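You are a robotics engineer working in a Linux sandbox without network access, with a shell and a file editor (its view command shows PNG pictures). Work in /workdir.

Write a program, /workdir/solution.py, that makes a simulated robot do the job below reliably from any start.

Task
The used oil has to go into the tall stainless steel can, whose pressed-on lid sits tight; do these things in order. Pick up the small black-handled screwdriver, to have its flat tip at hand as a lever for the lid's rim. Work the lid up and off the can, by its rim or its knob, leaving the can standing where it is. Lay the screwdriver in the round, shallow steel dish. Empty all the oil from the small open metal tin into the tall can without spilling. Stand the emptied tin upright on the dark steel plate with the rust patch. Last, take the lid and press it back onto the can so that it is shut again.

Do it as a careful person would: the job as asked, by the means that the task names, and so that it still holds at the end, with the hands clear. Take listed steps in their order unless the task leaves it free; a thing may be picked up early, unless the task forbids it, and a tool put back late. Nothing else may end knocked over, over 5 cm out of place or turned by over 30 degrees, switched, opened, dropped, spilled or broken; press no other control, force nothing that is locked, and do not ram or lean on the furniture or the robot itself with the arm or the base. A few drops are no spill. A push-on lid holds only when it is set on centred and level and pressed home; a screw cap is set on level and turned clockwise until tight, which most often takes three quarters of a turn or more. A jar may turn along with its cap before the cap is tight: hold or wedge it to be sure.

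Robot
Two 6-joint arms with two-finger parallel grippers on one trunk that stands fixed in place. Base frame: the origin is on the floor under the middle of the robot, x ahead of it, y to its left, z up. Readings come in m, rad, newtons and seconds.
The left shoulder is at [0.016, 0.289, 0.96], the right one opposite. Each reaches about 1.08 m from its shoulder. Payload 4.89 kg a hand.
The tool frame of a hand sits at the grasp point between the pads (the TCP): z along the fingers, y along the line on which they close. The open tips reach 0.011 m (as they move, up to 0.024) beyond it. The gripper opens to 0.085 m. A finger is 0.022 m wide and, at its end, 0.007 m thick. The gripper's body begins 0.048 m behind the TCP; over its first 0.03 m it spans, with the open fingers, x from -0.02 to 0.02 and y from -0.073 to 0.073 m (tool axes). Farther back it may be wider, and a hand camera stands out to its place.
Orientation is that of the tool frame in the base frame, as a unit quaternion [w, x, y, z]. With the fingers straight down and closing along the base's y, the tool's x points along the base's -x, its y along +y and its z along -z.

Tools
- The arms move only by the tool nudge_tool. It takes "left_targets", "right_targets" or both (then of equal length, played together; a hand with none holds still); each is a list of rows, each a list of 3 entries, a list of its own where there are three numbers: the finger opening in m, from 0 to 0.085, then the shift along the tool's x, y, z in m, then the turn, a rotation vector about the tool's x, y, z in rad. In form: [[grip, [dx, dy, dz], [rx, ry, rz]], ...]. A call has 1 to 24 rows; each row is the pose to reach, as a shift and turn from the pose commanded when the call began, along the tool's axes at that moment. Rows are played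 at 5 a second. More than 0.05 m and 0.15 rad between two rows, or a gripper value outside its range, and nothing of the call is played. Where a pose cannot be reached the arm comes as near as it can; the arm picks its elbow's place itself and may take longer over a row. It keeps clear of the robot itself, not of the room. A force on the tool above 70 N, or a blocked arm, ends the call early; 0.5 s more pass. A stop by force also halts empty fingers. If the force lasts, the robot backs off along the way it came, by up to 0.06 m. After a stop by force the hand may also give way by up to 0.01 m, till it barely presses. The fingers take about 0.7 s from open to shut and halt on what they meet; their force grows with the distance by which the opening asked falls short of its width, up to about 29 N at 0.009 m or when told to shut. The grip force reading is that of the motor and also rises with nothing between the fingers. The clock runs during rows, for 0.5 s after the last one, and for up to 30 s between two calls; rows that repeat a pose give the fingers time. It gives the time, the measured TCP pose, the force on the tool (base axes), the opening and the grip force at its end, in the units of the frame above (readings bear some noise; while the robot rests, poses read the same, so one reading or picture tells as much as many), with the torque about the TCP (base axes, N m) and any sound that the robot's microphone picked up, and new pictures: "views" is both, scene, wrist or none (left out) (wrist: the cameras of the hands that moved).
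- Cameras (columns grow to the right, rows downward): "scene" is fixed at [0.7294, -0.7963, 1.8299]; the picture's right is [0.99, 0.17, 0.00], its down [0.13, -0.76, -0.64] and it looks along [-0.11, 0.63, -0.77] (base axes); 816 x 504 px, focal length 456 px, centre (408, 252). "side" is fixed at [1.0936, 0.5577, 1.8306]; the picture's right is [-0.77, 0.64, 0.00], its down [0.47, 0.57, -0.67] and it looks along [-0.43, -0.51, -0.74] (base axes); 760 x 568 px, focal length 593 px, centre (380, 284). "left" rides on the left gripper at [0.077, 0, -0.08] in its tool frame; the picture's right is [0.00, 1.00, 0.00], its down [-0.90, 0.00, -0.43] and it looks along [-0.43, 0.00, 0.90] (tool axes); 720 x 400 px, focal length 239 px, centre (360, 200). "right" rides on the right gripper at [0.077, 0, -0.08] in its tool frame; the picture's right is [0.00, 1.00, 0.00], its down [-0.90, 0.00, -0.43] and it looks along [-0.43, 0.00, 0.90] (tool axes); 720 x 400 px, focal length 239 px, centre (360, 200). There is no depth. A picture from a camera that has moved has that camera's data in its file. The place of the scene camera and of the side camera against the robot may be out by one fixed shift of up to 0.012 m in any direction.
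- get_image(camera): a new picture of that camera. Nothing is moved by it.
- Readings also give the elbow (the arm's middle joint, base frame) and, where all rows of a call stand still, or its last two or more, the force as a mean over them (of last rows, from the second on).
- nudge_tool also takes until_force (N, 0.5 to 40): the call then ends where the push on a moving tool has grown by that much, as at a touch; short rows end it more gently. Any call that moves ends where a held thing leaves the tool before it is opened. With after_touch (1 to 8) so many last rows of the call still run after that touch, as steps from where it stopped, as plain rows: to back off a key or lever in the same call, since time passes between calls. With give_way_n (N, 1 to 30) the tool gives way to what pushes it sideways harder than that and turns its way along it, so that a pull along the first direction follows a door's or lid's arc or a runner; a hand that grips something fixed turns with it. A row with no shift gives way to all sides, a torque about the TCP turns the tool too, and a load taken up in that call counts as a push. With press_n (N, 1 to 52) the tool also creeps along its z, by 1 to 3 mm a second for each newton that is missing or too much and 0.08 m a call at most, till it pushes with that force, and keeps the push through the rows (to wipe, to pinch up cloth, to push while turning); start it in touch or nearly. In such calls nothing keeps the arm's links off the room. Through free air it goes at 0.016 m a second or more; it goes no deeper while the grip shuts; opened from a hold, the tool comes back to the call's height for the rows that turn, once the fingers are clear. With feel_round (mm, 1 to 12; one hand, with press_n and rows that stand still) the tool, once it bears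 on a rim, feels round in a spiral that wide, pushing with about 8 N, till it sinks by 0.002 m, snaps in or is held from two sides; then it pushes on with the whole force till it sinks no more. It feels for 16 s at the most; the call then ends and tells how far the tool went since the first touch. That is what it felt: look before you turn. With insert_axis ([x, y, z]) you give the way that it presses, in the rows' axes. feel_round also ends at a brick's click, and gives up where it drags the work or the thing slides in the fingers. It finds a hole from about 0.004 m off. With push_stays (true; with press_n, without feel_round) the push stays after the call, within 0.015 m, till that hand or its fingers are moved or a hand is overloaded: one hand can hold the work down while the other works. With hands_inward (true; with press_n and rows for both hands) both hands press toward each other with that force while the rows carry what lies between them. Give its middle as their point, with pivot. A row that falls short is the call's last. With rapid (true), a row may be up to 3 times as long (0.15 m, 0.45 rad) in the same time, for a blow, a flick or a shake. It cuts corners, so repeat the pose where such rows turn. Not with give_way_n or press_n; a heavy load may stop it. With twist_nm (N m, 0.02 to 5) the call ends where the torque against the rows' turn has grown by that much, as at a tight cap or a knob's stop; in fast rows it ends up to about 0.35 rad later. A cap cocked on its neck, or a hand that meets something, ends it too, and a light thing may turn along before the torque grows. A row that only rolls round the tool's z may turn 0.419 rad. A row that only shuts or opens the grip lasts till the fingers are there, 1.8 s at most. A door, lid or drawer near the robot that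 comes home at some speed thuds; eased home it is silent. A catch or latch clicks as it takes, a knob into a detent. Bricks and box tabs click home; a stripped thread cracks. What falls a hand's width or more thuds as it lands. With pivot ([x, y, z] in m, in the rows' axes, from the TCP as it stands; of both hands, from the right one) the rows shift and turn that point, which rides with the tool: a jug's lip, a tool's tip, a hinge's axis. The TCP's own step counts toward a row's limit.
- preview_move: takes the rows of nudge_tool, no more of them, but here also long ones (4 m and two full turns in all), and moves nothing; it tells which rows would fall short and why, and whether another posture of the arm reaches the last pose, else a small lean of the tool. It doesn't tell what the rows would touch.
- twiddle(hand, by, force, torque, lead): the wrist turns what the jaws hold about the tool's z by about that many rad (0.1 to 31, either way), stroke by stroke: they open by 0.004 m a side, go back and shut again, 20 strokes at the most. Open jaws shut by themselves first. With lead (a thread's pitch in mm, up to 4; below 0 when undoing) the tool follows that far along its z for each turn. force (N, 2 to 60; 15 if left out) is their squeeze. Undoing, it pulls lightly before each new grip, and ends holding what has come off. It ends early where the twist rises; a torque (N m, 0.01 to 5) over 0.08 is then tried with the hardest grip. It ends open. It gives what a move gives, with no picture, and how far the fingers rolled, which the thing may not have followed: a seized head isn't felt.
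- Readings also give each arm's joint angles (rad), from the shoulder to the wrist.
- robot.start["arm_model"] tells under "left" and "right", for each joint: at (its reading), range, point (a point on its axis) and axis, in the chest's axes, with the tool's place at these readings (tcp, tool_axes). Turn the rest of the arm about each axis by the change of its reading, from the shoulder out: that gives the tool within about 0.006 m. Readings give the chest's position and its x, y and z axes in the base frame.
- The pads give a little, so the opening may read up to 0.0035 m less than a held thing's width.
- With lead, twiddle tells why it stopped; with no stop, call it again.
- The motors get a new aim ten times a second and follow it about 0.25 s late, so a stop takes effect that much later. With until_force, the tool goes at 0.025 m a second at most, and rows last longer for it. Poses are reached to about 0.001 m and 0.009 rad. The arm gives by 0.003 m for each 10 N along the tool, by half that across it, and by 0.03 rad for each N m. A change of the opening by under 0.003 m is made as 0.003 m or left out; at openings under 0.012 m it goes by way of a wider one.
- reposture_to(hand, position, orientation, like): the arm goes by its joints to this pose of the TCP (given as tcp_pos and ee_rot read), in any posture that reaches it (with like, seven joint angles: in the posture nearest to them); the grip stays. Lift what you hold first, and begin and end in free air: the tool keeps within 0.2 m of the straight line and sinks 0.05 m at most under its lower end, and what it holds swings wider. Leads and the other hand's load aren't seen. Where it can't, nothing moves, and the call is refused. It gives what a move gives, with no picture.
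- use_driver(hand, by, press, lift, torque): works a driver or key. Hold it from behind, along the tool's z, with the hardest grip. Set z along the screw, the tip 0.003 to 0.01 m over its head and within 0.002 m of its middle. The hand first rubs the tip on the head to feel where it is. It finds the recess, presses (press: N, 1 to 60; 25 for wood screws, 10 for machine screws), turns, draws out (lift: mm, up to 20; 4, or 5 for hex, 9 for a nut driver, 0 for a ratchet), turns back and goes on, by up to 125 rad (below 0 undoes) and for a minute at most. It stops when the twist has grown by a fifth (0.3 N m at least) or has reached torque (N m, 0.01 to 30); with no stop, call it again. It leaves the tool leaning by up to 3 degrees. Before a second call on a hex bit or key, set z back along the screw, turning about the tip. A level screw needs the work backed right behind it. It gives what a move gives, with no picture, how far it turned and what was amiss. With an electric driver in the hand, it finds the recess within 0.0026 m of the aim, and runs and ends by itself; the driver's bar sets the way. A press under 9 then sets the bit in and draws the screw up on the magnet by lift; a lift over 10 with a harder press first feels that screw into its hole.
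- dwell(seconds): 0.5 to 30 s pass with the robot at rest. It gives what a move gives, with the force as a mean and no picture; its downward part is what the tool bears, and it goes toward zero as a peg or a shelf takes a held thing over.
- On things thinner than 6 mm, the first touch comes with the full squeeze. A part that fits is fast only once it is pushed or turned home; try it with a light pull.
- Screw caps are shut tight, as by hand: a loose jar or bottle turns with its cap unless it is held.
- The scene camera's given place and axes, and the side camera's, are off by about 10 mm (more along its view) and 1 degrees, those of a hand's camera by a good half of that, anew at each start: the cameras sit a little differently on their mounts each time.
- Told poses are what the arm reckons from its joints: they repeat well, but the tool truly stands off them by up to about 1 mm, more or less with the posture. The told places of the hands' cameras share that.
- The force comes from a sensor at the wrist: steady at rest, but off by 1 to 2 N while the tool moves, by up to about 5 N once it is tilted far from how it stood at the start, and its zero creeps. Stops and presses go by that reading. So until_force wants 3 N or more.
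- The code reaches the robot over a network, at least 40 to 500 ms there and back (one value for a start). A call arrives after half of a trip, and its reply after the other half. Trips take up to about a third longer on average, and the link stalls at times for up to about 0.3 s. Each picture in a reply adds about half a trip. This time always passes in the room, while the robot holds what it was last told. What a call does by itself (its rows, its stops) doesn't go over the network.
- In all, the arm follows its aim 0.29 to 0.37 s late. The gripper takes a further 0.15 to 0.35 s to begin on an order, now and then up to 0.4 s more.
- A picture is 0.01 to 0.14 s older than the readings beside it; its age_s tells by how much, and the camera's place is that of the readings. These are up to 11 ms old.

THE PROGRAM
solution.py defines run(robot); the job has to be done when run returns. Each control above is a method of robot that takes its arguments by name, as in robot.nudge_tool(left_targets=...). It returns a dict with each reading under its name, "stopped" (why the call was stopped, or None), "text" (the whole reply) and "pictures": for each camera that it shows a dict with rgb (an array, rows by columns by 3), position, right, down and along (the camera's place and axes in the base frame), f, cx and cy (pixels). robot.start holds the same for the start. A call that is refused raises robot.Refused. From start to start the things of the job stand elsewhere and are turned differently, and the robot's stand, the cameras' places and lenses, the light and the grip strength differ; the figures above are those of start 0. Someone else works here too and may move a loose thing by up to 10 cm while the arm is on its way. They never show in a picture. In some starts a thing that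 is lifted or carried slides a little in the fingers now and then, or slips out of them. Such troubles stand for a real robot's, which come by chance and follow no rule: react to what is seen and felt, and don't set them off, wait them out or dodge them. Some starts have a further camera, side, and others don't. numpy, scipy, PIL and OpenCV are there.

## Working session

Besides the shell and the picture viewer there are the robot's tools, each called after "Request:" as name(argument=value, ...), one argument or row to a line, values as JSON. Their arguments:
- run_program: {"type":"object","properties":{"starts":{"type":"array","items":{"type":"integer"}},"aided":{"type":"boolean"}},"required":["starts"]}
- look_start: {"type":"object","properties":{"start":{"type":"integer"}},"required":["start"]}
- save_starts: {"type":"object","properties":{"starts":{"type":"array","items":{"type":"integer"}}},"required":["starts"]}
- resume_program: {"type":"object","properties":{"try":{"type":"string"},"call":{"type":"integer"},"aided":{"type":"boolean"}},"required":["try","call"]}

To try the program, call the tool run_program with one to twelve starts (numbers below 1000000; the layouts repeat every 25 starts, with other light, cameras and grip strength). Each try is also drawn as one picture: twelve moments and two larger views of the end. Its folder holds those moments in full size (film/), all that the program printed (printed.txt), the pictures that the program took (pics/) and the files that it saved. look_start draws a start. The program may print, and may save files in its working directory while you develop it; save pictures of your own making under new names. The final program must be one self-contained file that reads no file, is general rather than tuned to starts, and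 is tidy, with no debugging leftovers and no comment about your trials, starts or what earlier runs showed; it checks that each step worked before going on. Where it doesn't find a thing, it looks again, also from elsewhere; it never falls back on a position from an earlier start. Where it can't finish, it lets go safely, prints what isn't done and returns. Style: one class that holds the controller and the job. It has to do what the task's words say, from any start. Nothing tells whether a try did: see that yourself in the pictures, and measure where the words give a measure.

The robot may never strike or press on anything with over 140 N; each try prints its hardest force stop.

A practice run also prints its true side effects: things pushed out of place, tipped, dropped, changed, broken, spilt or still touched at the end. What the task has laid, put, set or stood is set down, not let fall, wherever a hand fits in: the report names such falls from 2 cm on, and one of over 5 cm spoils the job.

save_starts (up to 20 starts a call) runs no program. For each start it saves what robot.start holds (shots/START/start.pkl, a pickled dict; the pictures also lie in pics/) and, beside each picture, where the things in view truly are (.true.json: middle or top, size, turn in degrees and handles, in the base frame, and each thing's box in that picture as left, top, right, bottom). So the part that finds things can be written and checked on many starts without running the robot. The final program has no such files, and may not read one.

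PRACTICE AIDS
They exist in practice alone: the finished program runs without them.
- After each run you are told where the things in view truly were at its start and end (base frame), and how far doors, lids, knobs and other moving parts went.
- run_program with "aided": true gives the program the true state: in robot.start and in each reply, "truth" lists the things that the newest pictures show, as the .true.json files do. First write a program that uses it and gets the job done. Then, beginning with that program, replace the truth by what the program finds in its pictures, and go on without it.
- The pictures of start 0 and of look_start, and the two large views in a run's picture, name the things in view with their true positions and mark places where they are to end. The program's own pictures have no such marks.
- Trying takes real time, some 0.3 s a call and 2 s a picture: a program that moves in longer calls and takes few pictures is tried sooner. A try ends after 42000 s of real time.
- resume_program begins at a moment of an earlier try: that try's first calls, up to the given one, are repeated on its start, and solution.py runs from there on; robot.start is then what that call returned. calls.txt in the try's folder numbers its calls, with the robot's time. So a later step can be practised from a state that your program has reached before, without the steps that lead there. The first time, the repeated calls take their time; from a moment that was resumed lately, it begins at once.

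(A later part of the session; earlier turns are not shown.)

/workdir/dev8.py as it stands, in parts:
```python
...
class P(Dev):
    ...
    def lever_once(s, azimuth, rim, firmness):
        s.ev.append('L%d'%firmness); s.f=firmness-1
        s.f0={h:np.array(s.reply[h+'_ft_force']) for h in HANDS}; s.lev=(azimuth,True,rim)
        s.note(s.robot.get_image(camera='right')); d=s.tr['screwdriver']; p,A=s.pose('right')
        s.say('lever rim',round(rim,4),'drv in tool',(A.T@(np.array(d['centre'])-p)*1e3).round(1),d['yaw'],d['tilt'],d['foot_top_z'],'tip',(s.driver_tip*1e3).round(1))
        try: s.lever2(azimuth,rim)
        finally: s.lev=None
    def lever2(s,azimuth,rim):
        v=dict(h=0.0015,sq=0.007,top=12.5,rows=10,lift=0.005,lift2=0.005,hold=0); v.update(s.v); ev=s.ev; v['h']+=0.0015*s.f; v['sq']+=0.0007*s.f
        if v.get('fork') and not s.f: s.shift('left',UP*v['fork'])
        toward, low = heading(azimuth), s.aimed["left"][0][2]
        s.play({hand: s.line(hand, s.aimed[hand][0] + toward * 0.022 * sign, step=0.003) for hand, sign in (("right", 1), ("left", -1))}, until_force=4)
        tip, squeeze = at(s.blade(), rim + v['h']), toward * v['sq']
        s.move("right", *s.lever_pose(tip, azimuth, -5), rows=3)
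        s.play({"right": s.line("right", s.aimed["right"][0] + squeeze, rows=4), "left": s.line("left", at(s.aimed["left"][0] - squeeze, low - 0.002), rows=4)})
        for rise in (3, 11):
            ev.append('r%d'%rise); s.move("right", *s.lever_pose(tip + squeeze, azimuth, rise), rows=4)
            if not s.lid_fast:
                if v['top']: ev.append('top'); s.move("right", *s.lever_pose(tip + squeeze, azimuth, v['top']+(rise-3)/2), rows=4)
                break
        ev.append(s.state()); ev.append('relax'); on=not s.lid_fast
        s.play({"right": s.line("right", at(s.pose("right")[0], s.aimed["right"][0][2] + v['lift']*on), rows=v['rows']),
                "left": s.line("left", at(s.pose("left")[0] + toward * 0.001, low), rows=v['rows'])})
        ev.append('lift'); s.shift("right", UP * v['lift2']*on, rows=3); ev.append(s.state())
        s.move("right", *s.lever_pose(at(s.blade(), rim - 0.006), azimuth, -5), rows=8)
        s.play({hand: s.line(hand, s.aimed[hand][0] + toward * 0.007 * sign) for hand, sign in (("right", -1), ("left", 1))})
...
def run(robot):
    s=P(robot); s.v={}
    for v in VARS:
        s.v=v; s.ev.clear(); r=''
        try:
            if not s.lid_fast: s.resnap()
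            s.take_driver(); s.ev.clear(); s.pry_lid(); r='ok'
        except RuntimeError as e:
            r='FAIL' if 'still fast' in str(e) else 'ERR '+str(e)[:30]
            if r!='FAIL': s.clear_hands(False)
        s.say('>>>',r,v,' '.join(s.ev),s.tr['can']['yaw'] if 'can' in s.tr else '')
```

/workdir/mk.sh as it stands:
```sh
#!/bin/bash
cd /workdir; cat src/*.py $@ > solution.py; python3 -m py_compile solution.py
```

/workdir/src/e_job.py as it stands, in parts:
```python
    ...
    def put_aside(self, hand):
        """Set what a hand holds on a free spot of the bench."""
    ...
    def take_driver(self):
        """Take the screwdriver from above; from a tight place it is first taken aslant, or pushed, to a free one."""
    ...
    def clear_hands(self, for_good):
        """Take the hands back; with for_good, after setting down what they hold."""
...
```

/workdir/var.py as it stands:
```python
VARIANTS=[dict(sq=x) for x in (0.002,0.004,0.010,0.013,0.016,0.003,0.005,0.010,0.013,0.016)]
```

```bash
cd /workdir && python3 - <<'E'
s=open('dev8.py').read()
s=s.replace("v=dict(h=0.0015,sq=0.007,","v=dict(dn=0.002,dsq=0.0015,h=0.0015,sq=0.009,").replace("v['sq']+=0.0007*s.f","v['sq']+=v['dsq']*s.f").replace("low - 0.002)","low - v['dn'])")
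s=s.replace("s.ev.append('L%d'%firmness); s.f=firmness-1","s.f=firmness-1")
s=s.replace("        try: s.lever2(azimuth,rim)","        s.sw=abs((d['yaw']-azimuth+180)%360-180); s.ev.append('L%d(%d,sw%d)'%(firmness,azimuth,s.sw))\n        try: s.lever2(azimuth,rim)")
s=s.replace("            s.take_driver(); s.ev.clear()","            if s.held['right'] and s.sw>3: s.put_aside('right'); s.sw=0\n            s.take_driver(); s.ev.clear()")
s=s.replace("    ev=[]\n","    ev=[]; sw=0\n")
s=s.replace("if r!='FAIL': s.clear_hands(False)","if r!='FAIL': s.sw=9; s.clear_hands(False)")
open('dev8.py','w').write(s)
E
echo "VARIANTS=[{},dict(dn=0.006),dict(sq=0.0105),dict(sq=0.0105,dn=0.006)]*3" > var.py; ./mk.sh dev1.py var.py dev8.py
```

```text
(no output)
```

Request:
run_program(
  starts=[24,136,116,61],
  aided=true,
)

```text
start 24: the program ran to its end; ended at 632 s after 410 calls; force stops 0; side effects: small driver is still touched; picture: runs/074_start24/film.png
truly, at the start (base frame, m): small screwdriver middle [0.648, -0.086, 0.886], turned 116.0 degrees; stainless rag can middle [0.804, 0.091, 0.971], turned 78.0 degrees; steel parts dish middle [0.62, -0.516, 0.901], turned 86.0 degrees; open oil tin middle [0.602, 0.088, 0.901], turned 156.0 degrees; rusty steel plate middle [0.604, 0.451, 0.885], turned 57.0 degrees; rag can lid middle [0.804, 0.091, 1.064], turned 78.0 degrees
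truly, at the end (base frame, m): small screwdriver middle [0.907, -0.051, 1.032], turned 117.0 degrees; stainless rag can middle [0.831, 0.084, 0.971], turned 87.0 degrees; steel parts dish middle [0.62, -0.516, 0.901], turned 86.0 degrees; open oil tin middle [0.602, 0.088, 0.901], turned 156.0 degrees; rusty steel plate middle [0.604, 0.451, 0.885], turned 57.0 degrees; rag can lid middle [0.83, 0.084, 1.065], turned 82.0 degrees; rough steel block middle [0.88, -0.06, 0.895], turned -90.0 degrees; bright steel plate middle [0.875, 0.275, 0.886], turned -101.0 degrees; plastic rinsing cup middle [1.055, 0.02, 0.918], turned -90.0 degrees; coarse buffing disc middle [0.895, -0.225, 0.885], turned -90.0 degrees; tarnished copper bar middle [0.995, -0.238, 0.888], turned -33.0 degrees; oil brush middle [1.005, 0.2, 0.886], turned -107.0 degrees; tarnished brass block middle [0.995, -0.315, 0.89], turned -128.0 degrees; medium buffing disc middle [0.872, -0.335, 0.885], turned -90.0 degrees; ear defenders middle [1.195, -0.085, 0.921], turned 10.0 degrees; wire brush middle [1.085, 0.288, 0.894], turned -99.0 degrees
truly, parts that move: vice jaw slides from -36 (shut) to 70 (open) mm: -0.4 at the start, -0.4 to -0.4 on the way, -0.4 at the end; lamp lower arm turns from -10 (shut) to 14 (open) degrees: -0 at the start, -0 to -0 on the way, -0 at the end

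start 136: the program ran to its end; ended at 744 s after 403 calls; force stops 0; side effects: small driver is still touched; picture: runs/074_start136/film.png
truly, at the start (base frame, m): small screwdriver middle [0.701, -0.187, 0.886], turned -60.0 degrees; stainless rag can middle [0.736, -0.017, 0.971], turned 35.0 degrees; steel parts dish middle [0.744, -0.345, 0.901], turned 11.0 degrees; open oil tin middle [0.696, 0.154, 0.901], turned 155.0 degrees; rusty steel plate middle [0.749, 0.507, 0.885], turned -95.0 degrees; rag can lid middle [0.736, -0.017, 1.064], turned 35.0 degrees
truly, at the end (base frame, m): small screwdriver middle [0.829, -0.16, 1.033], turned 116.0 degrees; stainless rag can middle [0.753, -0.025, 0.971], turned 41.0 degrees; steel parts dish middle [0.744, -0.345, 0.901], turned 11.0 degrees; open oil tin middle [0.696, 0.154, 0.901], turned 155.0 degrees; rusty steel plate middle [0.749, 0.507, 0.885], turned -95.0 degrees; rag can lid middle [0.753, -0.025, 1.065], turned 38.0 degrees; coarse buffing disc middle [0.945, -0.175, 0.885], turned -90.0 degrees; medium buffing disc middle [0.922, -0.285, 0.885], turned -90.0 degrees; rough steel block middle [0.93, -0.01, 0.895], turned -90.0 degrees; fine buffing disc middle [0.972, -0.325, 0.885], turned -90.0 degrees; tarnished copper bar middle [1.045, -0.188, 0.888], turned -33.0 degrees; tarnished brass block middle [1.045, -0.265, 0.89], turned -128.0 degrees; tarnished steel bar middle [1.015, -0.43, 0.889], turned -82.0 degrees; bright steel plate middle [0.925, 0.325, 0.886], turned -101.0 degrees; plastic rinsing cup middle [1.105, 0.07, 0.918], turned -90.0 degrees; safety goggles middle [1.225, -0.23, 0.917], turned -114.0 degrees
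truly, parts that move: vice jaw slides from -36 (shut) to 70 (open) mm: -0.4 at the start, -0.4 to -0.4 on the way, -0.4 at the end; vice handle turns from 0 (shut) to 360 (open) degrees: -39.4 at the start, -39.4 to -39.4 on the way, -39.4 at the end; vice tommy bar slides from 0 (shut) to 132 (open) mm: -0 at the start, -0 to -0 on the way, -0 at the end

start 116: the program ran to its end; ended at 629 s after 404 calls; force stops 0; side effects: rag can was pushed out of place; small driver is still touched; picture: runs/074_start116/film.png
truly, at the start (base frame, m): small screwdriver middle [0.684, -0.093, 0.886], turned 40.0 degrees; stainless rag can middle [0.72, 0.07, 0.971], turned 97.0 degrees; steel parts dish middle [0.728, -0.388, 0.901], turned -32.0 degrees; open oil tin middle [0.587, 0.318, 0.901], turned 152.0 degrees; rusty steel plate middle [0.609, 0.523, 0.885], turned 51.0 degrees; rag can lid middle [0.72, 0.07, 1.064], turned 97.0 degrees
truly, at the end (base frame, m): small screwdriver middle [0.84, -0.107, 1.031], turned 118.0 degrees; stainless rag can middle [0.764, 0.029, 0.971], turned 111.0 degrees; steel parts dish middle [0.728, -0.388, 0.901], turned -32.0 degrees; open oil tin middle [0.587, 0.318, 0.901], turned 152.0 degrees; rusty steel plate middle [0.609, 0.523, 0.885], turned 51.0 degrees; rag can lid middle [0.764, 0.029, 1.065], turned 111.0 degrees; rough steel block middle [0.88, -0.06, 0.895], turned -90.0 degrees; coarse buffing disc middle [0.895, -0.225, 0.885], turned -90.0 degrees; tarnished copper bar middle [0.995, -0.238, 0.888], turned -33.0 degrees; bright steel plate middle [0.875, 0.275, 0.886], turned -101.0 degrees; medium buffing disc middle [0.872, -0.335, 0.885], turned -90.0 degrees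; plastic rinsing cup middle [1.055, 0.02, 0.918], turned -90.0 degrees; tarnished brass block middle [0.995, -0.315, 0.89], turned -128.0 degrees; fine buffing disc middle [0.922, -0.375, 0.885], turned -90.0 degrees; oil brush middle [1.005, 0.2, 0.886], turned -107.0 degrees; safety goggles middle [1.175, -0.28, 0.917], turned -114.0 degrees
truly, parts that move: lamp lower arm turns from -10 (shut) to 14 (open) degrees: -0 at the start, -0 to -0 on the way, -0 at the end; vice jaw slides from -36 (shut) to 70 (open) mm: -0.4 at the start, -0.4 to -0.4 on the way, -0.4 at the end

start 61: the program ran to its end; ended at 769 s after 420 calls; force stops 0; side effects: rag can was pushed out of place; small driver is still touched; picture: runs/074_start61/film.png
truly, at the start (base frame, m): small screwdriver middle [0.701, -0.187, 0.886], turned -60.0 degrees; stainless rag can middle [0.736, -0.017, 0.971], turned 35.0 degrees; steel parts dish middle [0.744, -0.345, 0.901], turned 11.0 degrees; open oil tin middle [0.696, 0.154, 0.901], turned 155.0 degrees; rusty steel plate middle [0.749, 0.507, 0.885], turned -95.0 degrees; rag can lid middle [0.736, -0.017, 1.064], turned 35.0 degrees
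truly, at the end (base frame, m): small screwdriver middle [0.864, -0.206, 1.033], turned 105.0 degrees; stainless rag can middle [0.79, -0.071, 0.971], turned 46.0 degrees; steel parts dish middle [0.744, -0.345, 0.901], turned 11.0 degrees; open oil tin middle [0.696, 0.154, 0.901], turned 155.0 degrees; rusty steel plate middle [0.749, 0.507, 0.885], turned -95.0 degrees; rag can lid middle [0.79, -0.071, 1.065], turned 51.0 degrees; medium buffing disc middle [0.922, -0.285, 0.885], turned -90.0 degrees; coarse buffing disc middle [0.945, -0.175, 0.885], turned -90.0 degrees; fine buffing disc middle [0.972, -0.325, 0.885], turned -90.0 degrees; rough steel block middle [0.93, -0.01, 0.895], turned -90.0 degrees; tarnished copper bar middle [1.045, -0.188, 0.888], turned -33.0 degrees; tarnished brass block middle [1.045, -0.265, 0.89], turned -128.0 degrees; tarnished steel bar middle [1.015, -0.43, 0.889], turned -82.0 degrees; hardwood riser block middle [1.12, -0.42, 0.914], turned -95.0 degrees; safety goggles middle [1.225, -0.23, 0.917], turned -114.0 degrees; plastic rinsing cup middle [1.105, 0.07, 0.918], turned -90.0 degrees
truly, parts that move: vice jaw slides from -36 (shut) to 70 (open) mm: -0.4 at the start, -0.4 to -0.4 on the way, -0.4 at the end; vice tommy bar slides from 0 (shut) to 132 (open) mm: -0 at the start, -0 to -0 on the way, -0 at the end; vice handle turns from 0 (shut) to 360 (open) degrees: -39.4 at the start, -39.4 to -39.4 on the way, -39.4 at the end
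```

```bash
cd /workdir; for s in 24 136 116 61; do echo == $s; grep '>>>' runs/074_start$s/log.txt | cut -c1-220; done
```

```text
== 24
68.0 >>> ERR the fingers missed the screwdr {}  78.0
125.3 >>> ok {'dn': 0.006} L1(120,sw0) r3 pop top 0/2/1 relax lift 5/6/1 80.0
171.3 >>> ok {'sq': 0.0105} L1(120,sw1) r3 pop top 0/2/1 relax lift 5/7/1 81.0
215.3 >>> ok {'sq': 0.0105, 'dn': 0.006} L1(120,sw2) r3 pop top 0/2/1 relax lift 5/6/1 82.0
259.3 >>> ok {} L1(120,sw3) r3 pop top 0/2/1 relax lift 5/6/1 83.0
304.3 >>> ok {'dn': 0.006} L1(120,sw3) r3 pop top 2/1/0 relax lift 6/7/0 84.0
349.6 >>> ok {'sq': 0.0105} L1(120,sw3) r3 pop top 0/2/1 relax lift 5/6/1 85.0
408.5 >>> ok {'sq': 0.0105, 'dn': 0.006} L1(120,sw4) r3 pop top snap 0/1/1 relax lift 0/2/1 L2(120,sw4) r3 pop top 2/1/0 relax lift 5/7/1 86.0
494.8 >>> ok {} L1(120,sw1) r3 pop top 0/2/1 relax snap lift 0/6/6 L2(120,sw1) r3 pop top 2/2/1 relax lift 5/7/2 86.0
541.0 >>> ok {'dn': 0.006} L1(120,sw2) r3 pop top 0/1/1 relax lift 5/7/1 86.0
586.2 >>> ok {'sq': 0.0105} L1(120,sw2) r3 pop top 1/2/1 relax lift 4/7/2 87.0
632.0 >>> ok {'sq': 0.0105, 'dn': 0.006} L1(120,sw3) r3 pop top 2/0/0 relax lift 5/7/1 87.0
== 136
138.1 >>> ok {} L1(120,sw0) r3 pop top 1/2/1 relax snap lift 0/7/7 L2(120,sw0) r3 pop top 2/2/1 relax lift 5/7/2 37.0
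192.2 >>> ok {'dn': 0.006} L1(120,sw1) r3 pop top 0/1/1 relax lift 5/7/1 39.0
247.3 >>> ok {'sq': 0.0105} L1(120,sw1) r3 pop top 1/2/1 relax lift 5/7/2 39.0
301.7 >>> ok {'sq': 0.0105, 'dn': 0.006} L1(120,sw1) r3 pop top 1/1/1 relax lift 6/7/0 39.0
357.5 >>> ok {} L1(120,sw1) r3 pop top 0/2/1 relax lift 5/7/1 40.0
411.9 >>> ok {'dn': 0.006} L1(120,sw2) r3 pop top 1/1/1 relax lift 5/7/1 40.0
466.1 >>> ok {'sq': 0.0105} L1(120,sw1) r3 pop top 1/1/1 relax lift 5/7/2 40.0
520.1 >>> ok {'sq': 0.0105, 'dn': 0.006} L1(120,sw2) r3 pop top 1/1/1 relax lift 5/7/1 41.0
575.6 >>> ok {} L1(120,sw3) r3 pop top 0/2/1 relax lift 5/7/2 40.0
633.2 >>> ok {'dn': 0.006} L1(120,sw3) r3 pop top 1/2/0 relax lift 5/7/1 39.0
689.1 >>> ok {'sq': 0.0105} L1(120,sw3) r3 pop top 0/2/1 relax lift 5/7/1 41.0
743.6 >>> ok {'sq': 0.0105, 'dn': 0.006} L1(120,sw4) r3 pop top 2/1/0 relax lift 5/7/1 41.0
== 116
94.6 >>> ok {} L1(120,sw0) r3 pop top 0/1/1 relax lift 5/7/1 96.0
135.3 >>> ok {'dn': 0.006} L1(120,sw1) r3 pop top 2/1/0 relax lift 6/7/0 97.0
179.2 >>> ok {'sq': 0.0105} L1(120,sw0) r3 pop top 0/1/1 relax lift 4/7/2 99.0
222.5 >>> ok {'sq': 0.0105, 'dn': 0.006} L1(120,sw3) r3 pop top 2/0/0 relax lift 5/7/1 103.0
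266.6 >>> ok {} L1(120,sw5) r3 pop top 2/1/0 relax lift 5/7/1 106.0
337.5 >>> ok {'dn': 0.006} L1(120,sw0) r3 pop top 0/2/1 relax lift 6/7/1 107.0
381.5 >>> ok {'sq': 0.0105} L1(120,sw0) r3 pop top 0/2/1 relax lift 5/7/1 107.0
425.2 >>> ok {'sq': 0.0105, 'dn': 0.006} L1(120,sw0) r3 pop top 1/1/0 relax lift 5/7/1 109.0
469.5 >>> ok {} L1(120,sw2) r3 pop top 0/2/1 relax lift 6/7/1 110.0
512.8 >>> ok {'dn': 0.006} L1(120,sw3) r3 pop top 2/1/0 relax lift 5/7/1 110.0
556.9 >>> ok {'sq': 0.0105} L1(120,sw4) r3 pop top 1/2/1 relax lift 5/7/2 111.0
629.5 >>> ok {'sq': 0.0105, 'dn': 0.006} L1(120,sw0) r3 pop top 1/1/0 relax lift 6/6/0 111.0
== 61
126.4 >>> ok {} L1(120,sw0) r3 r11 0/1/0 relax lift -1/1/1 L2(120,sw3) r3 pop top 0/2/1 relax lift 5/7/1 38.0
175.7 >>> ok {'dn': 0.006} L1(120,sw6) r3 pop top 2/1/0 relax lift 6/7/0 41.0
233.9 >>> ERR the fingers missed the screwdr {'sq': 0.0105} snap 41.0
303.6 >>> ok {'sq': 0.0105, 'dn': 0.006} L1(120,sw2) pop r3 top 2/1/0 relax lift 6/7/0 43.0
352.7 >>> ok {} L1(120,sw2) r3 pop top 1/1/0 relax lift 5/6/0 44.0
401.1 >>> ERR the screwdriver slipped out of {'dn': 0.006} L1(120,sw10) thud 44.0
491.9 >>> ok {'sq': 0.0105} L1(120,sw0) r3 pop top 0/1/1 relax lift 5/7/1 45.0
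540.6 >>> ok {'sq': 0.0105, 'dn': 0.006} L1(120,sw2) r3 pop top 2/1/0 relax lift 5/7/1 45.0
589.8 >>> ok {} L1(120,sw5) r3 pop top 2/1/0 relax lift 5/7/1 45.0
669.1 >>> ok {'dn': 0.006} L1(120,sw0) r3 pop top 1/1/0 relax lift 5/6/1 46.0
719.3 >>> ok {'sq': 0.0105} L1(120,sw2) r3 pop top 2/0/0 relax lift 5/6/1 44.0
769.3 >>> ok {'sq': 0.0105, 'dn': 0.006} L1(120,sw5) r3 pop top 1/1/0 relax lift 6/6/0 46.0
```

```bash
cd /workdir && awk '$1<75' runs/074_start24/log.txt | cut -c1-170 | tail -8;  awk '$1>30 && $1<492' runs/074_start61/log.txt | cut -c1-150 | grep -v "Fz" | head -120
```

```text
27.5 see 9 lid [0.8034 0.092  1.042 ] 0.0 score 0.42 err [-0.6  1. ] 
27.5 see 9 tin [0.6016 0.0886 0.88  ] 0.0 score 0.76 err [-0.4  0.6] 
27.5 see 9 dish [ 0.6198 -0.5172  0.88  ] 0.0 score 0.56 err [-0.2 -1.2] 
27.5 see 9 plate [0.6036 0.4506 0.88  ] 57.0 score 0.35 err [-0.4 -0.4] 
27.5 see 9 screwdriver [ 0.6554 -0.1003  0.88  ] 116.0 score 0.45 err [0.2 0.5] 0
46.3 see 10 screwdriver [ 0.6536 -0.0995  0.88  ] 117.0 score 0.63 err [-1.7  1.4] 1
52.6     Fz right 0.0
68.0 >>> ERR the fingers missed the screwdr {}  78.0
31.4 see 9 lid [ 0.7364 -0.018   1.042 ] 0.0 score 0.32 err [ 0.4 -1. ] 
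31.4 see 9 tin [0.6966 0.1529 0.88  ] 0.0 score 0.59 err [ 0.6 -1.1] 
31.4 see 9 dish [ 0.7459 -0.3448  0.88  ] 0.0 score 0.52 err [1.9 0.2] 
31.4 see 9 plate [0.7488 0.5048 0.88  ] 85.0 score 0.54 err [-0.2 -2.2] 
31.4 see 9 screwdriver [ 0.6938 -0.1723  0.88  ] 300.0 score 0.51 err [1.  0.4] 0
55.9 see 10 screwdriver [ 0.693  -0.1723  0.88  ] 299.0 score 0.58 err [0.3 0.4] -1
65.5 took screwdriver [ 0.697  -0.1801  0.9044] [ 0.  0. -1.] 0.0128 F0 0.4
81.5 see 11 lid [ 0.7363 -0.018   1.042 ] 0.0 score 0.34 err [ 0.3 -1. ] 
91.0 lever rim 1.0406 drv in tool [-6.6 -0.5 18.3] 120.0 65 [1.02, 1.044] tip [-48.5  -0.   18.5]
93.1 r u -58.3 v  0.2 z 1035.2 e  0.0  0.0 F  -0.3  -0.1  -0.3 | l u  50.1 v -0.1 z 1032.2 e  0.0  0.0 F   0.8  -0.0   0.2 | gap 12.8
94.6 r u -58.4 v -0.1 z 1041.1 e -0.1 -0.8 F  -0.8  -0.7  -3.6 | l u  50.2 v -0.2 z 1032.2 e  0.1  0.0 F   0.4   0.3  -0.1 | gap 12.8
96.3 r u -58.5 v -0.9 z 1041.7 e -8.7  0.3 F -21.6  -0.7  -3.1 | l u  47.9 v -1.2 z 1032.1 e  6.8  2.1 F  20.9   0.8   1.8 | gap 12.8
98.0 r u -57.8 v -0.4 z 1041.7 e -8.1  0.0 F -20.6   0.7  -2.4 | l u  47.8 v -1.3 z 1032.1 e  6.7  2.1 F  20.4   0.6   1.8 | gap 12.8
99.7 r u -58.0 v -0.3 z 1040.9 e -8.1 -0.7 F -21.0   0.4  -2.3 | l u  47.8 v -1.2 z 1032.1 e  6.7  2.1 F  20.4   0.6   1.4 | gap 12.8
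102.8 r u -57.6 v  0.2 z 1041.3 e -0.1 -0.8 F  -1.8  -0.3  -1.6 | l u  48.7 v -1.5 z 1032.1 e -0.0  0.1 F   0.3  -0.2  -0.1 | gap 12.8
104.4 r u -57.6 v  0.2 z 1041.3 e -0.1 -0.8 F  -2.0  -0.2  -1.7 | l u  48.8 v -1.4 z 1032.0 e  0.0  0.0 F   0.2   0.2   0.0 | gap 12.8
107.2 r u -57.6 v -0.3 z 1034.5 e  0.1 -0.1 F  -1.9   0.1   0.1 | l u  49.0 v -1.5 z 1032.0 e  0.2  0.0 F   1.1  -0.1  -0.6 | gap 12.8
108.2 r u -64.7 v -0.5 z 1034.4 e -0.0 -0.1 F  -0.2  -0.5  -0.5 | l u  56.1 v -0.9 z 1032.0 e  0.3  0.0 F  -0.8   0.1   0.0 | gap 12.8
108.2 lever rim 1.0406 drv in tool [-5.2 -0.5 18.8] 117.0 64 [1.02, 1.042] tip [-48.5  -0.   18.5]
110.2 r u -57.3 v -0.2 z 1034.1 e  0.0  0.0 F  -0.9  -0.1   0.2 | l u  49.3 v -1.4 z 1032.6 e  0.0  0.0 F   2.2  -0.4   0.1 | gap 12.8
111.7 r u -57.5 v  0.2 z 1042.8 e -0.3 -0.7 F   0.5   0.1  -3.1 | l u  49.0 v -1.5 z 1032.6 e -0.3  0.0 F   1.0  -0.6  -0.1 | gap 12.8
113.3 r u -57.4 v -0.3 z 1043.4 e-10.2  0.3 F -25.1   1.1  -1.1 | l u  46.2 v -2.7 z 1032.1 e  7.4  2.1 F  25.1   0.7   2.0 | gap 12.8
113.3     ['heard: pop']
115.0 r u -57.2 v -0.4 z 1042.8 e -9.9 -0.2 F -24.4   1.1  -2.0 | l u  46.1 v -2.9 z 1032.1 e  7.3  2.1 F  25.0   0.6   1.9 | gap 12.8
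116.7 r u -56.9 v -0.4 z 1043.3 e -9.6  0.2 F -23.0   2.0  -2.2 | l u  45.9 v -3.2 z 1032.2 e  7.2  2.2 F  24.2  -0.6   2.0 | gap 12.8
119.8 r u -57.1 v  0.6 z 1048.7 e -0.6  0.3 F  -1.4  -0.1  -0.7 | l u  46.2 v -3.1 z 1031.4 e -0.7 -0.6 F   0.7   0.2  -0.2 | gap 12.8
121.2 r u -56.7 v  0.5 z 1053.9 e -0.2  0.5 F  -1.5   0.3  -0.8 | l u  46.5 v -3.2 z 1031.7 e -0.5 -0.3 F   0.9   0.1  -0.1 | gap 12.8
124.0 r u -56.6 v  0.9 z 1035.0 e  0.0  0.3 F  -1.1  -0.3  -0.1 | l u  46.7 v -3.3 z 1031.8 e -0.2 -0.2 F   1.7  -0.5  -0.5 | gap 12.8
125.1 r u -63.9 v  0.7 z 1034.9 e -0.3  0.1 F  -0.0   0.1   0.9 | l u  53.6 v -2.6 z 1031.8 e -0.3 -0.2 F  -0.3  -0.3   0.5 | gap 12.8
126.4 >>> ok {} L1(120,sw0) r3 r11 0/1/0 relax lift -1/1/1 L2(120,sw3) r3 pop top 0/2/1 relax lift 5/7/1 38.0
138.7     ['heard: snap']
147.7 see 12 lid [ 0.7431 -0.021   1.042 ] 0.0 score 0.35 err [ 1.1 -1. ] 
157.1 lever rim 1.043 drv in tool [-2.4 -0.2 18.8] 114.0 63 [1.023, 1.044] tip [-48.5  -0.   18.5]
159.4 r u -55.9 v  1.3 z 1037.6 e  0.0  0.0 F  -0.6  -0.1   0.3 | l u  47.3 v -0.5 z 1032.1 e  0.0  0.0 F   0.8  -1.0   0.4 | gap 12.8
160.9 r u -56.1 v  1.1 z 1043.2 e -0.3 -1.1 F   0.1   0.6  -3.0 | l u  47.3 v -0.4 z 1032.2 e -0.0  0.1 F   0.8  -0.8   0.2 | gap 12.8
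162.6 r u -56.8 v  0.2 z 1043.2 e -9.4 -0.6 F -22.3  -0.4  -4.3 | l u  46.0 v -0.7 z 1031.6 e  7.6  5.6 F  23.5   1.8   9.3 | gap 12.8
162.6     ['heard: pop']
164.3 r u -56.7 v  0.1 z 1043.0 e -9.2 -0.7 F -21.2  -0.3  -4.6 | l u  45.7 v -0.8 z 1031.5 e  7.4  5.5 F  22.6   1.4   9.3 | gap 12.8
166.0 r u -55.8 v  0.7 z 1042.9 e -8.1 -0.7 F -20.5   1.7  -2.3 | l u  45.5 v -1.0 z 1031.4 e  7.1  5.4 F  20.7   0.8   9.0 | gap 13.3
169.1 r u -55.6 v  1.2 z 1049.3 e -0.6 -0.2 F  -1.4  -0.1  -1.0 | l u  46.4 v -1.2 z 1032.1 e -0.1  0.1 F   0.3  -0.2  -0.7 | gap 12.8
170.6 r u -55.4 v  0.8 z 1054.3 e -0.4 -0.2 F  -1.6   0.1  -1.2 | l u  46.5 v -1.2 z 1032.4 e  0.0  0.4 F   0.6  -0.4   0.1 | gap 12.8
173.4 r u -55.9 v  0.6 z 1037.4 e -0.5  0.4 F  -1.1   0.3   0.9 | l u  46.8 v -1.2 z 1032.3 e  0.4  0.3 F   1.1  -0.3  -0.7 | gap 12.8
174.5 r u -62.2 v  0.5 z 1036.9 e  0.3 -0.0 F  -0.1   0.1   0.1 | l u  53.4 v -0.5 z 1032.5 e -0.1  0.5 F  -1.3   0.0  -0.7 | gap 12.8
175.7 >>> ok {'dn': 0.006} L1(120,sw6) r3 pop top 2/1/0 relax lift 6/7/0 41.0
188.7     ['heard: snap']
201.9 let go screwdriver [ 0.8  -0.18  0.88] dz 1.8 [ 0.3 -0.1  0.1]
211.2 see 13 screwdriver [ 0.7852 -0.1819  0.88  ] -1.0 score 0.51 err [-0.3  0.8] 0
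233.9 >>> ERR the fingers missed the screwdr {'sq': 0.0105} snap 41.0
240.0 see 14 screwdriver [ 0.819  -0.1025  0.88  ] 346.0 score 0.53 err [1.  1.5] 0
249.7 see 15 screwdriver [ 0.8181 -0.1027  0.88  ] 345.0 score 0.39 err [0.1 1.3] -1
259.4 took screwdriver [ 0.8258 -0.1086  0.9071] [-0.   -0.17 -0.99] 0.0128 F0 0.9
275.9 see 16 lid [ 0.7473 -0.0254  1.042 ] 0.0 score 0.35 err [ 0.3 -0.4] 
285.2 lever rim 1.0414 drv in tool [ 8.5 -0.2 22.9] 122.0 154 [1.019, 1.044] tip [48.5  0.4 20.6]
287.3 r u -59.0 v  0.1 z 1035.6 e  0.0  0.0 F  -0.5  -0.5   0.2 | l u  50.7 v -0.7 z 1032.2 e  0.0  0.0 F   0.3   0.1   0.3 | gap 12.8
288.8 r u -58.9 v  0.3 z 1041.9 e  0.1 -1.0 F  -0.3  -0.9  -2.9 | l u  50.8 v -0.7 z 1032.2 e  0.1  0.0 F   0.8   0.2   0.2 | gap 12.8
288.8     ['heard: pop']
290.5 r u -58.5 v  0.1 z 1042.1 e -9.4 -0.2 F -21.8   0.8  -3.4 | l u  47.2 v -1.5 z 1031.4 e  7.0  5.4 F  22.7   2.0   9.1 | gap 12.8
292.1 r u -57.3 v  0.2 z 1042.4 e -8.2  0.2 F -20.7   0.7  -3.8 | l u  47.0 v -1.7 z 1031.3 e  6.8  5.3 F  21.9   1.6   9.2 | gap 12.8
293.8 r u -57.4 v -0.2 z 1042.6 e -8.3  0.3 F -18.9   2.1  -2.3 | l u  46.7 v -1.9 z 1031.3 e  6.6  5.3 F  20.6   0.9   9.1 | gap 12.8
297.0 r u -57.1 v  0.3 z 1048.1 e -0.3  0.1 F  -2.0   0.1  -0.2 | l u  47.9 v -2.1 z 1032.4 e  0.2  0.4 F   0.5  -0.1  -0.4 | gap 12.8
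298.5 r u -56.8 v  0.1 z 1053.1 e -0.1  0.1 F  -2.4  -0.7  -1.4 | l u  48.1 v -2.2 z 1032.6 e  0.3  0.6 F   0.8  -0.2   0.6 | gap 12.8
301.3 r u -57.4 v  0.8 z 1036.1 e -0.5  0.5 F  -1.0  -0.5   0.6 | l u  48.0 v -2.1 z 1032.6 e  0.2  0.6 F   0.9  -0.3   0.2 | gap 12.8
302.3 r u -63.3 v  0.8 z 1035.7 e  0.6  0.1 F   0.2  -0.6   0.3 | l u  54.4 v -1.9 z 1032.4 e -0.4  0.4 F  -1.1  -0.7   0.1 | gap 12.8
303.6 >>> ok {'sq': 0.0105, 'dn': 0.006} L1(120,sw2) pop r3 top 2/1/0 relax lift 6/7/0 43.0
315.9     ['heard: snap']
324.8 see 17 lid [ 0.7518 -0.0285  1.042 ] 0.0 score 0.34 err [ 0.8 -0.5] 
334.3 lever rim 1.0427 drv in tool [ 4.  -0.2 22.3] 118.0 153 [1.02, 1.044] tip [48.5  0.4 20.6]
336.6 r u -56.6 v -0.1 z 1036.8 e  0.0  0.0 F  -0.6  -0.5   0.1 | l u  48.4 v -0.6 z 1033.3 e  0.0  0.0 F   1.0  -0.3  -1.0 | gap 12.8
338.0 r u -56.9 v -0.3 z 1043.4 e -0.2 -0.4 F  -0.3  -0.3  -3.4 | l u  48.2 v -0.5 z 1033.4 e -0.2  0.1 F  -0.0   0.1  -0.3 | gap 12.8
339.7 r u -56.9 v -0.7 z 1043.9 e -8.9  0.4 F -20.4   1.0  -2.6 | l u  45.9 v -1.2 z 1033.2 e  6.5  3.2 F  21.0   0.6   3.6 | gap 12.8
339.7     ['heard: pop']
341.4 r u -56.0 v -0.2 z 1043.6 e -7.8  0.4 F -17.1   1.6  -1.9 | l u  45.1 v -1.4 z 1032.9 e  5.6  2.9 F  18.3   0.3   3.9 | gap 12.8
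343.1 r u -54.6 v  0.4 z 1044.7 e -6.3  1.4 F -15.6   3.7  -1.2 | l u  44.3 v -1.9 z 1033.0 e  4.9  3.0 F  15.6  -1.6   3.7 | gap 13.3
346.2 r u -54.3 v  0.3 z 1049.6 e -0.3  0.7 F  -1.0   0.1  -0.6 | l u  44.7 v -1.8 z 1031.8 e -0.6 -0.2 F  -0.2  -0.3  -0.8 | gap 12.8
347.7 r u -54.4 v  0.8 z 1054.7 e -0.4  0.7 F  -0.0   0.1  -1.2 | l u  44.7 v -1.8 z 1031.9 e -0.6 -0.1 F  -0.3  -0.2  -0.7 | gap 12.8
350.4 r u -55.1 v  1.1 z 1037.2 e -0.7  0.5 F  -2.1   0.3   0.9 | l u  45.1 v -1.7 z 1032.0 e -0.2  0.0 F   0.6  -0.1  -1.2 | gap 12.8
351.5 r u -61.5 v  1.0 z 1036.9 e -0.1  0.2 F   0.2  -0.0  -0.3 | l u  52.4 v -1.4 z 1032.1 e  0.1  0.1 F  -0.8  -0.2   0.1 | gap 12.8
352.7 >>> ok {} L1(120,sw2) r3 pop top 1/1/0 relax lift 5/6/0 44.0
365.1     ['heard: snap']
373.8 see 18 lid [ 0.7571 -0.0342  1.042 ] 0.0 score 0.37 err [ 0.1 -1.2] 
383.4 lever rim 1.0389 drv in tool [-1.6  0.6 25. ] 110.0 148 [1.017, 1.039] tip [48.5  0.4 20.6]
385.8 r u -54.0 v  0.2 z 1033.4 e  0.0  0.0 F  -1.1  -0.2   0.4 | l u  46.1 v -0.3 z 1032.9 e  0.0  0.0 F   1.0  -0.5  -0.3 | gap 12.8
387.2 r u -53.8 v  0.6 z 1040.5 e  0.2  0.1 F   0.3   0.2  -0.4 | l u  46.2 v -0.5 z 1031.7 e  0.1 -1.2 F  -0.3  -0.6  -0.2 | gap 12.8
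387.2     ['heard: thud']
387.2     STOP stopped in row 4 (right hand): the held thing left the tool; the commanded pose is now the measured one
388.9   ERR the screwdriver slipped out of the right hand {'right': (array([ 0.788, -0.125,  1.044]), array([ 0.788, -0.125,  1.044]), array([0.08, 0.
388.9 time_s: 388.9
401.1 >>> ERR the screwdriver slipped out of {'dn': 0.006} L1(120,sw10) thud 44.0
407.6 see 19 screwdriver [ 0.8681 -0.1123  0.88  ] 99.0 score 0.60 err [-0.5  2. ] 0
412.3 see 20 screwdriver [ 0.8683 -0.1117  0.88  ] 100.0 score 0.61 err [-0.3  2.6] 1
421.5 took screwdriver [ 0.8679 -0.1098  0.9071] [-0.35 -0.   -0.94] 0.0128 F0 0.4
434.8 let go screwdriver [ 0.66 -0.46  0.88] dz 0.0 [-0.4 -0.6  0.7]
443.3 see 21 screwdriver [ 0.6625 -0.4701  0.88  ] 101.0 score 0.60 err [-0.4  0.2] 1
452.1 took screwdriver [ 0.6606 -0.4618  0.9051] [-0.  0. -1.] 0.0128 F0 0.4
463.9 see 22 lid [ 0.7658 -0.047   1.042 ] 0.0 score 0.41 err [ 0.8 -1. ] 
473.4 lever rim 1.0411 drv in tool [-7.3  0.2 19. ] 120.0 65 [1.02, 1.044] tip [-48.5  -0.   18.5]
475.5 r u -57.7 v  0.2 z 1035.5 e  0.0  0.0 F  -1.9  -0.4   0.1 | l u  50.9 v -0.3 z 1032.3 e  0.0  0.0 F   0.5  -0.1   1.1 | gap 12.8
476.9 r u -57.6 v  0.1 z 1041.4 e  0.1 -0.7 F  -0.6  -0.2  -3.6 | l u  50.9 v -0.3 z 1032.4 e  0.0  0.1 F   0.5   0.1   1.1 | gap 12.8
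478.7 r u -57.5 v  0.1 z 1041.8 e -9.9  0.1 F -22.9   0.1  -2.2 | l u  47.4 v -1.5 z 1032.0 e  7.0  2.0 F  23.3   1.0   3.0 | gap 12.8
478.7     ['heard: pop']
480.4 r u -56.8 v  0.2 z 1041.7 e -9.1 -0.1 F -21.3  -0.1  -3.1 | l u  47.4 v -1.6 z 1032.0 e  7.1  2.0 F  22.9   0.9   3.4 | gap 12.8
482.1 r u -57.2 v -0.4 z 1041.5 e -9.1 -0.2 F -21.7   0.8  -2.0 | l u  47.1 v -1.8 z 1032.0 e  6.7  2.0 F  21.8   0.2   3.4 | gap 12.8
485.3 r u -56.9 v  0.6 z 1047.3 e -0.5 -0.2 F  -1.9  -0.1  -0.4 | l u  47.6 v -1.5 z 1031.9 e -0.5 -0.1 F   0.7   0.6   0.9 | gap 12.8
486.8 r u -56.5 v  0.3 z 1052.6 e -0.1  0.1 F  -1.9  -0.1  -1.5 | l u  47.8 v -1.5 z 1032.0 e -0.3  0.0 F   1.1   0.4   0.9 | gap 12.8
489.5 r u -56.5 v  0.5 z 1034.8 e  0.1  0.2 F  -1.5  -0.4   0.6 | l u  48.4 v -1.6 z 1032.2 e  0.3  0.2 F   1.9   0.2   0.6 | gap 12.8
490.6 r u -63.5 v  0.5 z 1034.3 e  0.1 -0.3 F  -0.6  -0.2  -0.1 | l u  55.0 v -1.1 z 1032.3 e -0.1  0.3 F  -0.4  -0.2   1.0 | gap 12.8
491.9 >>> ok {'sq': 0.0105} L1(120,sw0) r3 pop top 0/1/1 relax lift 5/7/1 45.0
```

```bash
cd /workdir && echo "VARIANTS=[dict(sq=0.004,dn=0.005,dsq=0.001),dict(sq=0.008,dn=0.005),dict(sq=0.008,dn=0.005,top=8),dict(sq=0.005,dn=0.005,dsq=0.001),dict(sq=0.008,dn=0.005),dict(sq=0.008,dn=0.005,top=8)]*2" > var.py; ./mk.sh dev1.py var.py dev8.py
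```

```text
(no output)
```

Request:
run_program(
  starts=[24,61,136],
  aided=true,
)

```text
start 24: the program ran to its end; ended at 709 s after 486 calls; force stops 0; side effects: small driver is still touched; picture: runs/075_start24/film.png
truly, at the start (base frame, m): small screwdriver middle [0.648, -0.086, 0.886], turned 116.0 degrees; stainless rag can middle [0.804, 0.091, 0.971], turned 78.0 degrees; steel parts dish middle [0.62, -0.516, 0.901], turned 86.0 degrees; open oil tin middle [0.602, 0.088, 0.901], turned 156.0 degrees; rusty steel plate middle [0.604, 0.451, 0.885], turned 57.0 degrees; rag can lid middle [0.804, 0.091, 1.064], turned 78.0 degrees
truly, at the end (base frame, m): small screwdriver middle [0.902, -0.052, 1.032], turned 114.0 degrees; stainless rag can middle [0.827, 0.084, 0.971], turned 88.0 degrees; steel parts dish middle [0.62, -0.516, 0.901], turned 86.0 degrees; open oil tin middle [0.602, 0.088, 0.901], turned 156.0 degrees; rusty steel plate middle [0.604, 0.451, 0.885], turned 57.0 degrees; rag can lid middle [0.827, 0.084, 1.064], turned 86.0 degrees; rough steel block middle [0.88, -0.06, 0.895], turned -90.0 degrees; bright steel plate middle [0.875, 0.275, 0.886], turned -101.0 degrees; coarse buffing disc middle [0.895, -0.225, 0.885], turned -90.0 degrees; plastic rinsing cup middle [1.055, 0.02, 0.918], turned -90.0 degrees; tarnished copper bar middle [0.995, -0.238, 0.888], turned -33.0 degrees; oil brush middle [1.005, 0.2, 0.886], turned -107.0 degrees; tarnished brass block middle [0.995, -0.315, 0.89], turned -128.0 degrees; medium buffing disc middle [0.872, -0.335, 0.885], turned -90.0 degrees; ear defenders middle [1.195, -0.085, 0.921], turned 10.0 degrees; wire brush middle [1.085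, 0.288, 0.894], turned -99.0 degrees
truly, parts that move: lamp lower arm turns from -10 (shut) to 14 (open) degrees: -0 at the start, -0 to -0 on the way, -0 at the end; vice jaw slides from -36 (shut) to 70 (open) mm: -0.4 at the start, -0.4 to -0.4 on the way, -0.4 at the end

start 61: the program ran to its end; ended at 683 s after 410 calls; force stops 0; side effects: rag can was pushed out of place; small driver is still touched; picture: runs/075_start61/film.png
truly, at the start (base frame, m): small screwdriver middle [0.701, -0.187, 0.886], turned -60.0 degrees; stainless rag can middle [0.736, -0.017, 0.971], turned 35.0 degrees; steel parts dish middle [0.744, -0.345, 0.901], turned 11.0 degrees; open oil tin middle [0.696, 0.154, 0.901], turned 155.0 degrees; rusty steel plate middle [0.749, 0.507, 0.885], turned -95.0 degrees; rag can lid middle [0.736, -0.017, 1.064], turned 35.0 degrees
truly, at the end (base frame, m): small screwdriver middle [0.851, -0.2, 1.027], turned 74.0 degrees; stainless rag can middle [0.786, -0.076, 0.971], turned 45.0 degrees; steel parts dish middle [0.744, -0.345, 0.901], turned 11.0 degrees; open oil tin middle [0.696, 0.154, 0.901], turned 155.0 degrees; rusty steel plate middle [0.749, 0.507, 0.885], turned -95.0 degrees; rag can lid middle [0.786, -0.076, 1.064], turned 45.0 degrees; coarse buffing disc middle [0.945, -0.175, 0.885], turned -90.0 degrees; medium buffing disc middle [0.922, -0.285, 0.885], turned -90.0 degrees; fine buffing disc middle [0.972, -0.325, 0.885], turned -90.0 degrees; rough steel block middle [0.93, -0.01, 0.895], turned -90.0 degrees; tarnished copper bar middle [1.045, -0.188, 0.888], turned -33.0 degrees; tarnished brass block middle [1.045, -0.265, 0.89], turned -128.0 degrees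; tarnished steel bar middle [1.015, -0.43, 0.889], turned -82.0 degrees; hardwood riser block middle [1.12, -0.42, 0.914], turned -95.0 degrees; safety goggles middle [1.225, -0.23, 0.917], turned -114.0 degrees; plastic rinsing cup middle [1.105, 0.07, 0.918], turned -90.0 degrees
truly, parts that move: vice jaw slides from -36 (shut) to 70 (open) mm: -0.4 at the start, -0.4 to -0.4 on the way, -0.4 at the end; vice tommy bar slides from 0 (shut) to 132 (open) mm: -0 at the start, -0 to -0 on the way, -0 at the end; vice handle turns from 0 (shut) to 360 (open) degrees: -39.4 at the start, -39.4 to -39.4 on the way, -39.4 at the end

start 136: the program ran to its end; ended at 782 s after 410 calls; force stops 0; side effects: small driver is still touched; picture: runs/075_start136/film.png
truly, at the start (base frame, m): small screwdriver middle [0.701, -0.187, 0.886], turned -60.0 degrees; stainless rag can middle [0.736, -0.017, 0.971], turned 35.0 degrees; steel parts dish middle [0.744, -0.345, 0.901], turned 11.0 degrees; open oil tin middle [0.696, 0.154, 0.901], turned 155.0 degrees; rusty steel plate middle [0.749, 0.507, 0.885], turned -95.0 degrees; rag can lid middle [0.736, -0.017, 1.064], turned 35.0 degrees
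truly, at the end (base frame, m): small screwdriver middle [0.824, -0.154, 1.032], turned 120.0 degrees; stainless rag can middle [0.748, -0.019, 0.971], turned 42.0 degrees; steel parts dish middle [0.744, -0.345, 0.901], turned 11.0 degrees; open oil tin middle [0.696, 0.154, 0.901], turned 155.0 degrees; rusty steel plate middle [0.749, 0.507, 0.885], turned -95.0 degrees; rag can lid middle [0.748, -0.019, 1.065], turned 38.0 degrees; coarse buffing disc middle [0.945, -0.175, 0.885], turned -90.0 degrees; medium buffing disc middle [0.922, -0.285, 0.885], turned -90.0 degrees; rough steel block middle [0.93, -0.01, 0.895], turned -90.0 degrees; fine buffing disc middle [0.972, -0.325, 0.885], turned -90.0 degrees; tarnished copper bar middle [1.045, -0.188, 0.888], turned -33.0 degrees; tarnished brass block middle [1.045, -0.265, 0.89], turned -128.0 degrees; tarnished steel bar middle [1.015, -0.43, 0.889], turned -82.0 degrees; bright steel plate middle [0.925, 0.325, 0.886], turned -101.0 degrees; plastic rinsing cup middle [1.105, 0.07, 0.918], turned -90.0 degrees; safety goggles middle [1.225, -0.23, 0.917], turned -114.0 degrees
truly, parts that move: vice jaw slides from -36 (shut) to 70 (open) mm: -0.4 at the start, -0.4 to -0.4 on the way, -0.4 at the end; vice handle turns from 0 (shut) to 360 (open) degrees: -39.4 at the start, -39.4 to -39.4 on the way, -39.4 at the end; vice tommy bar slides from 0 (shut) to 132 (open) mm: -0 at the start, -0 to -0 on the way, -0 at the end
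```

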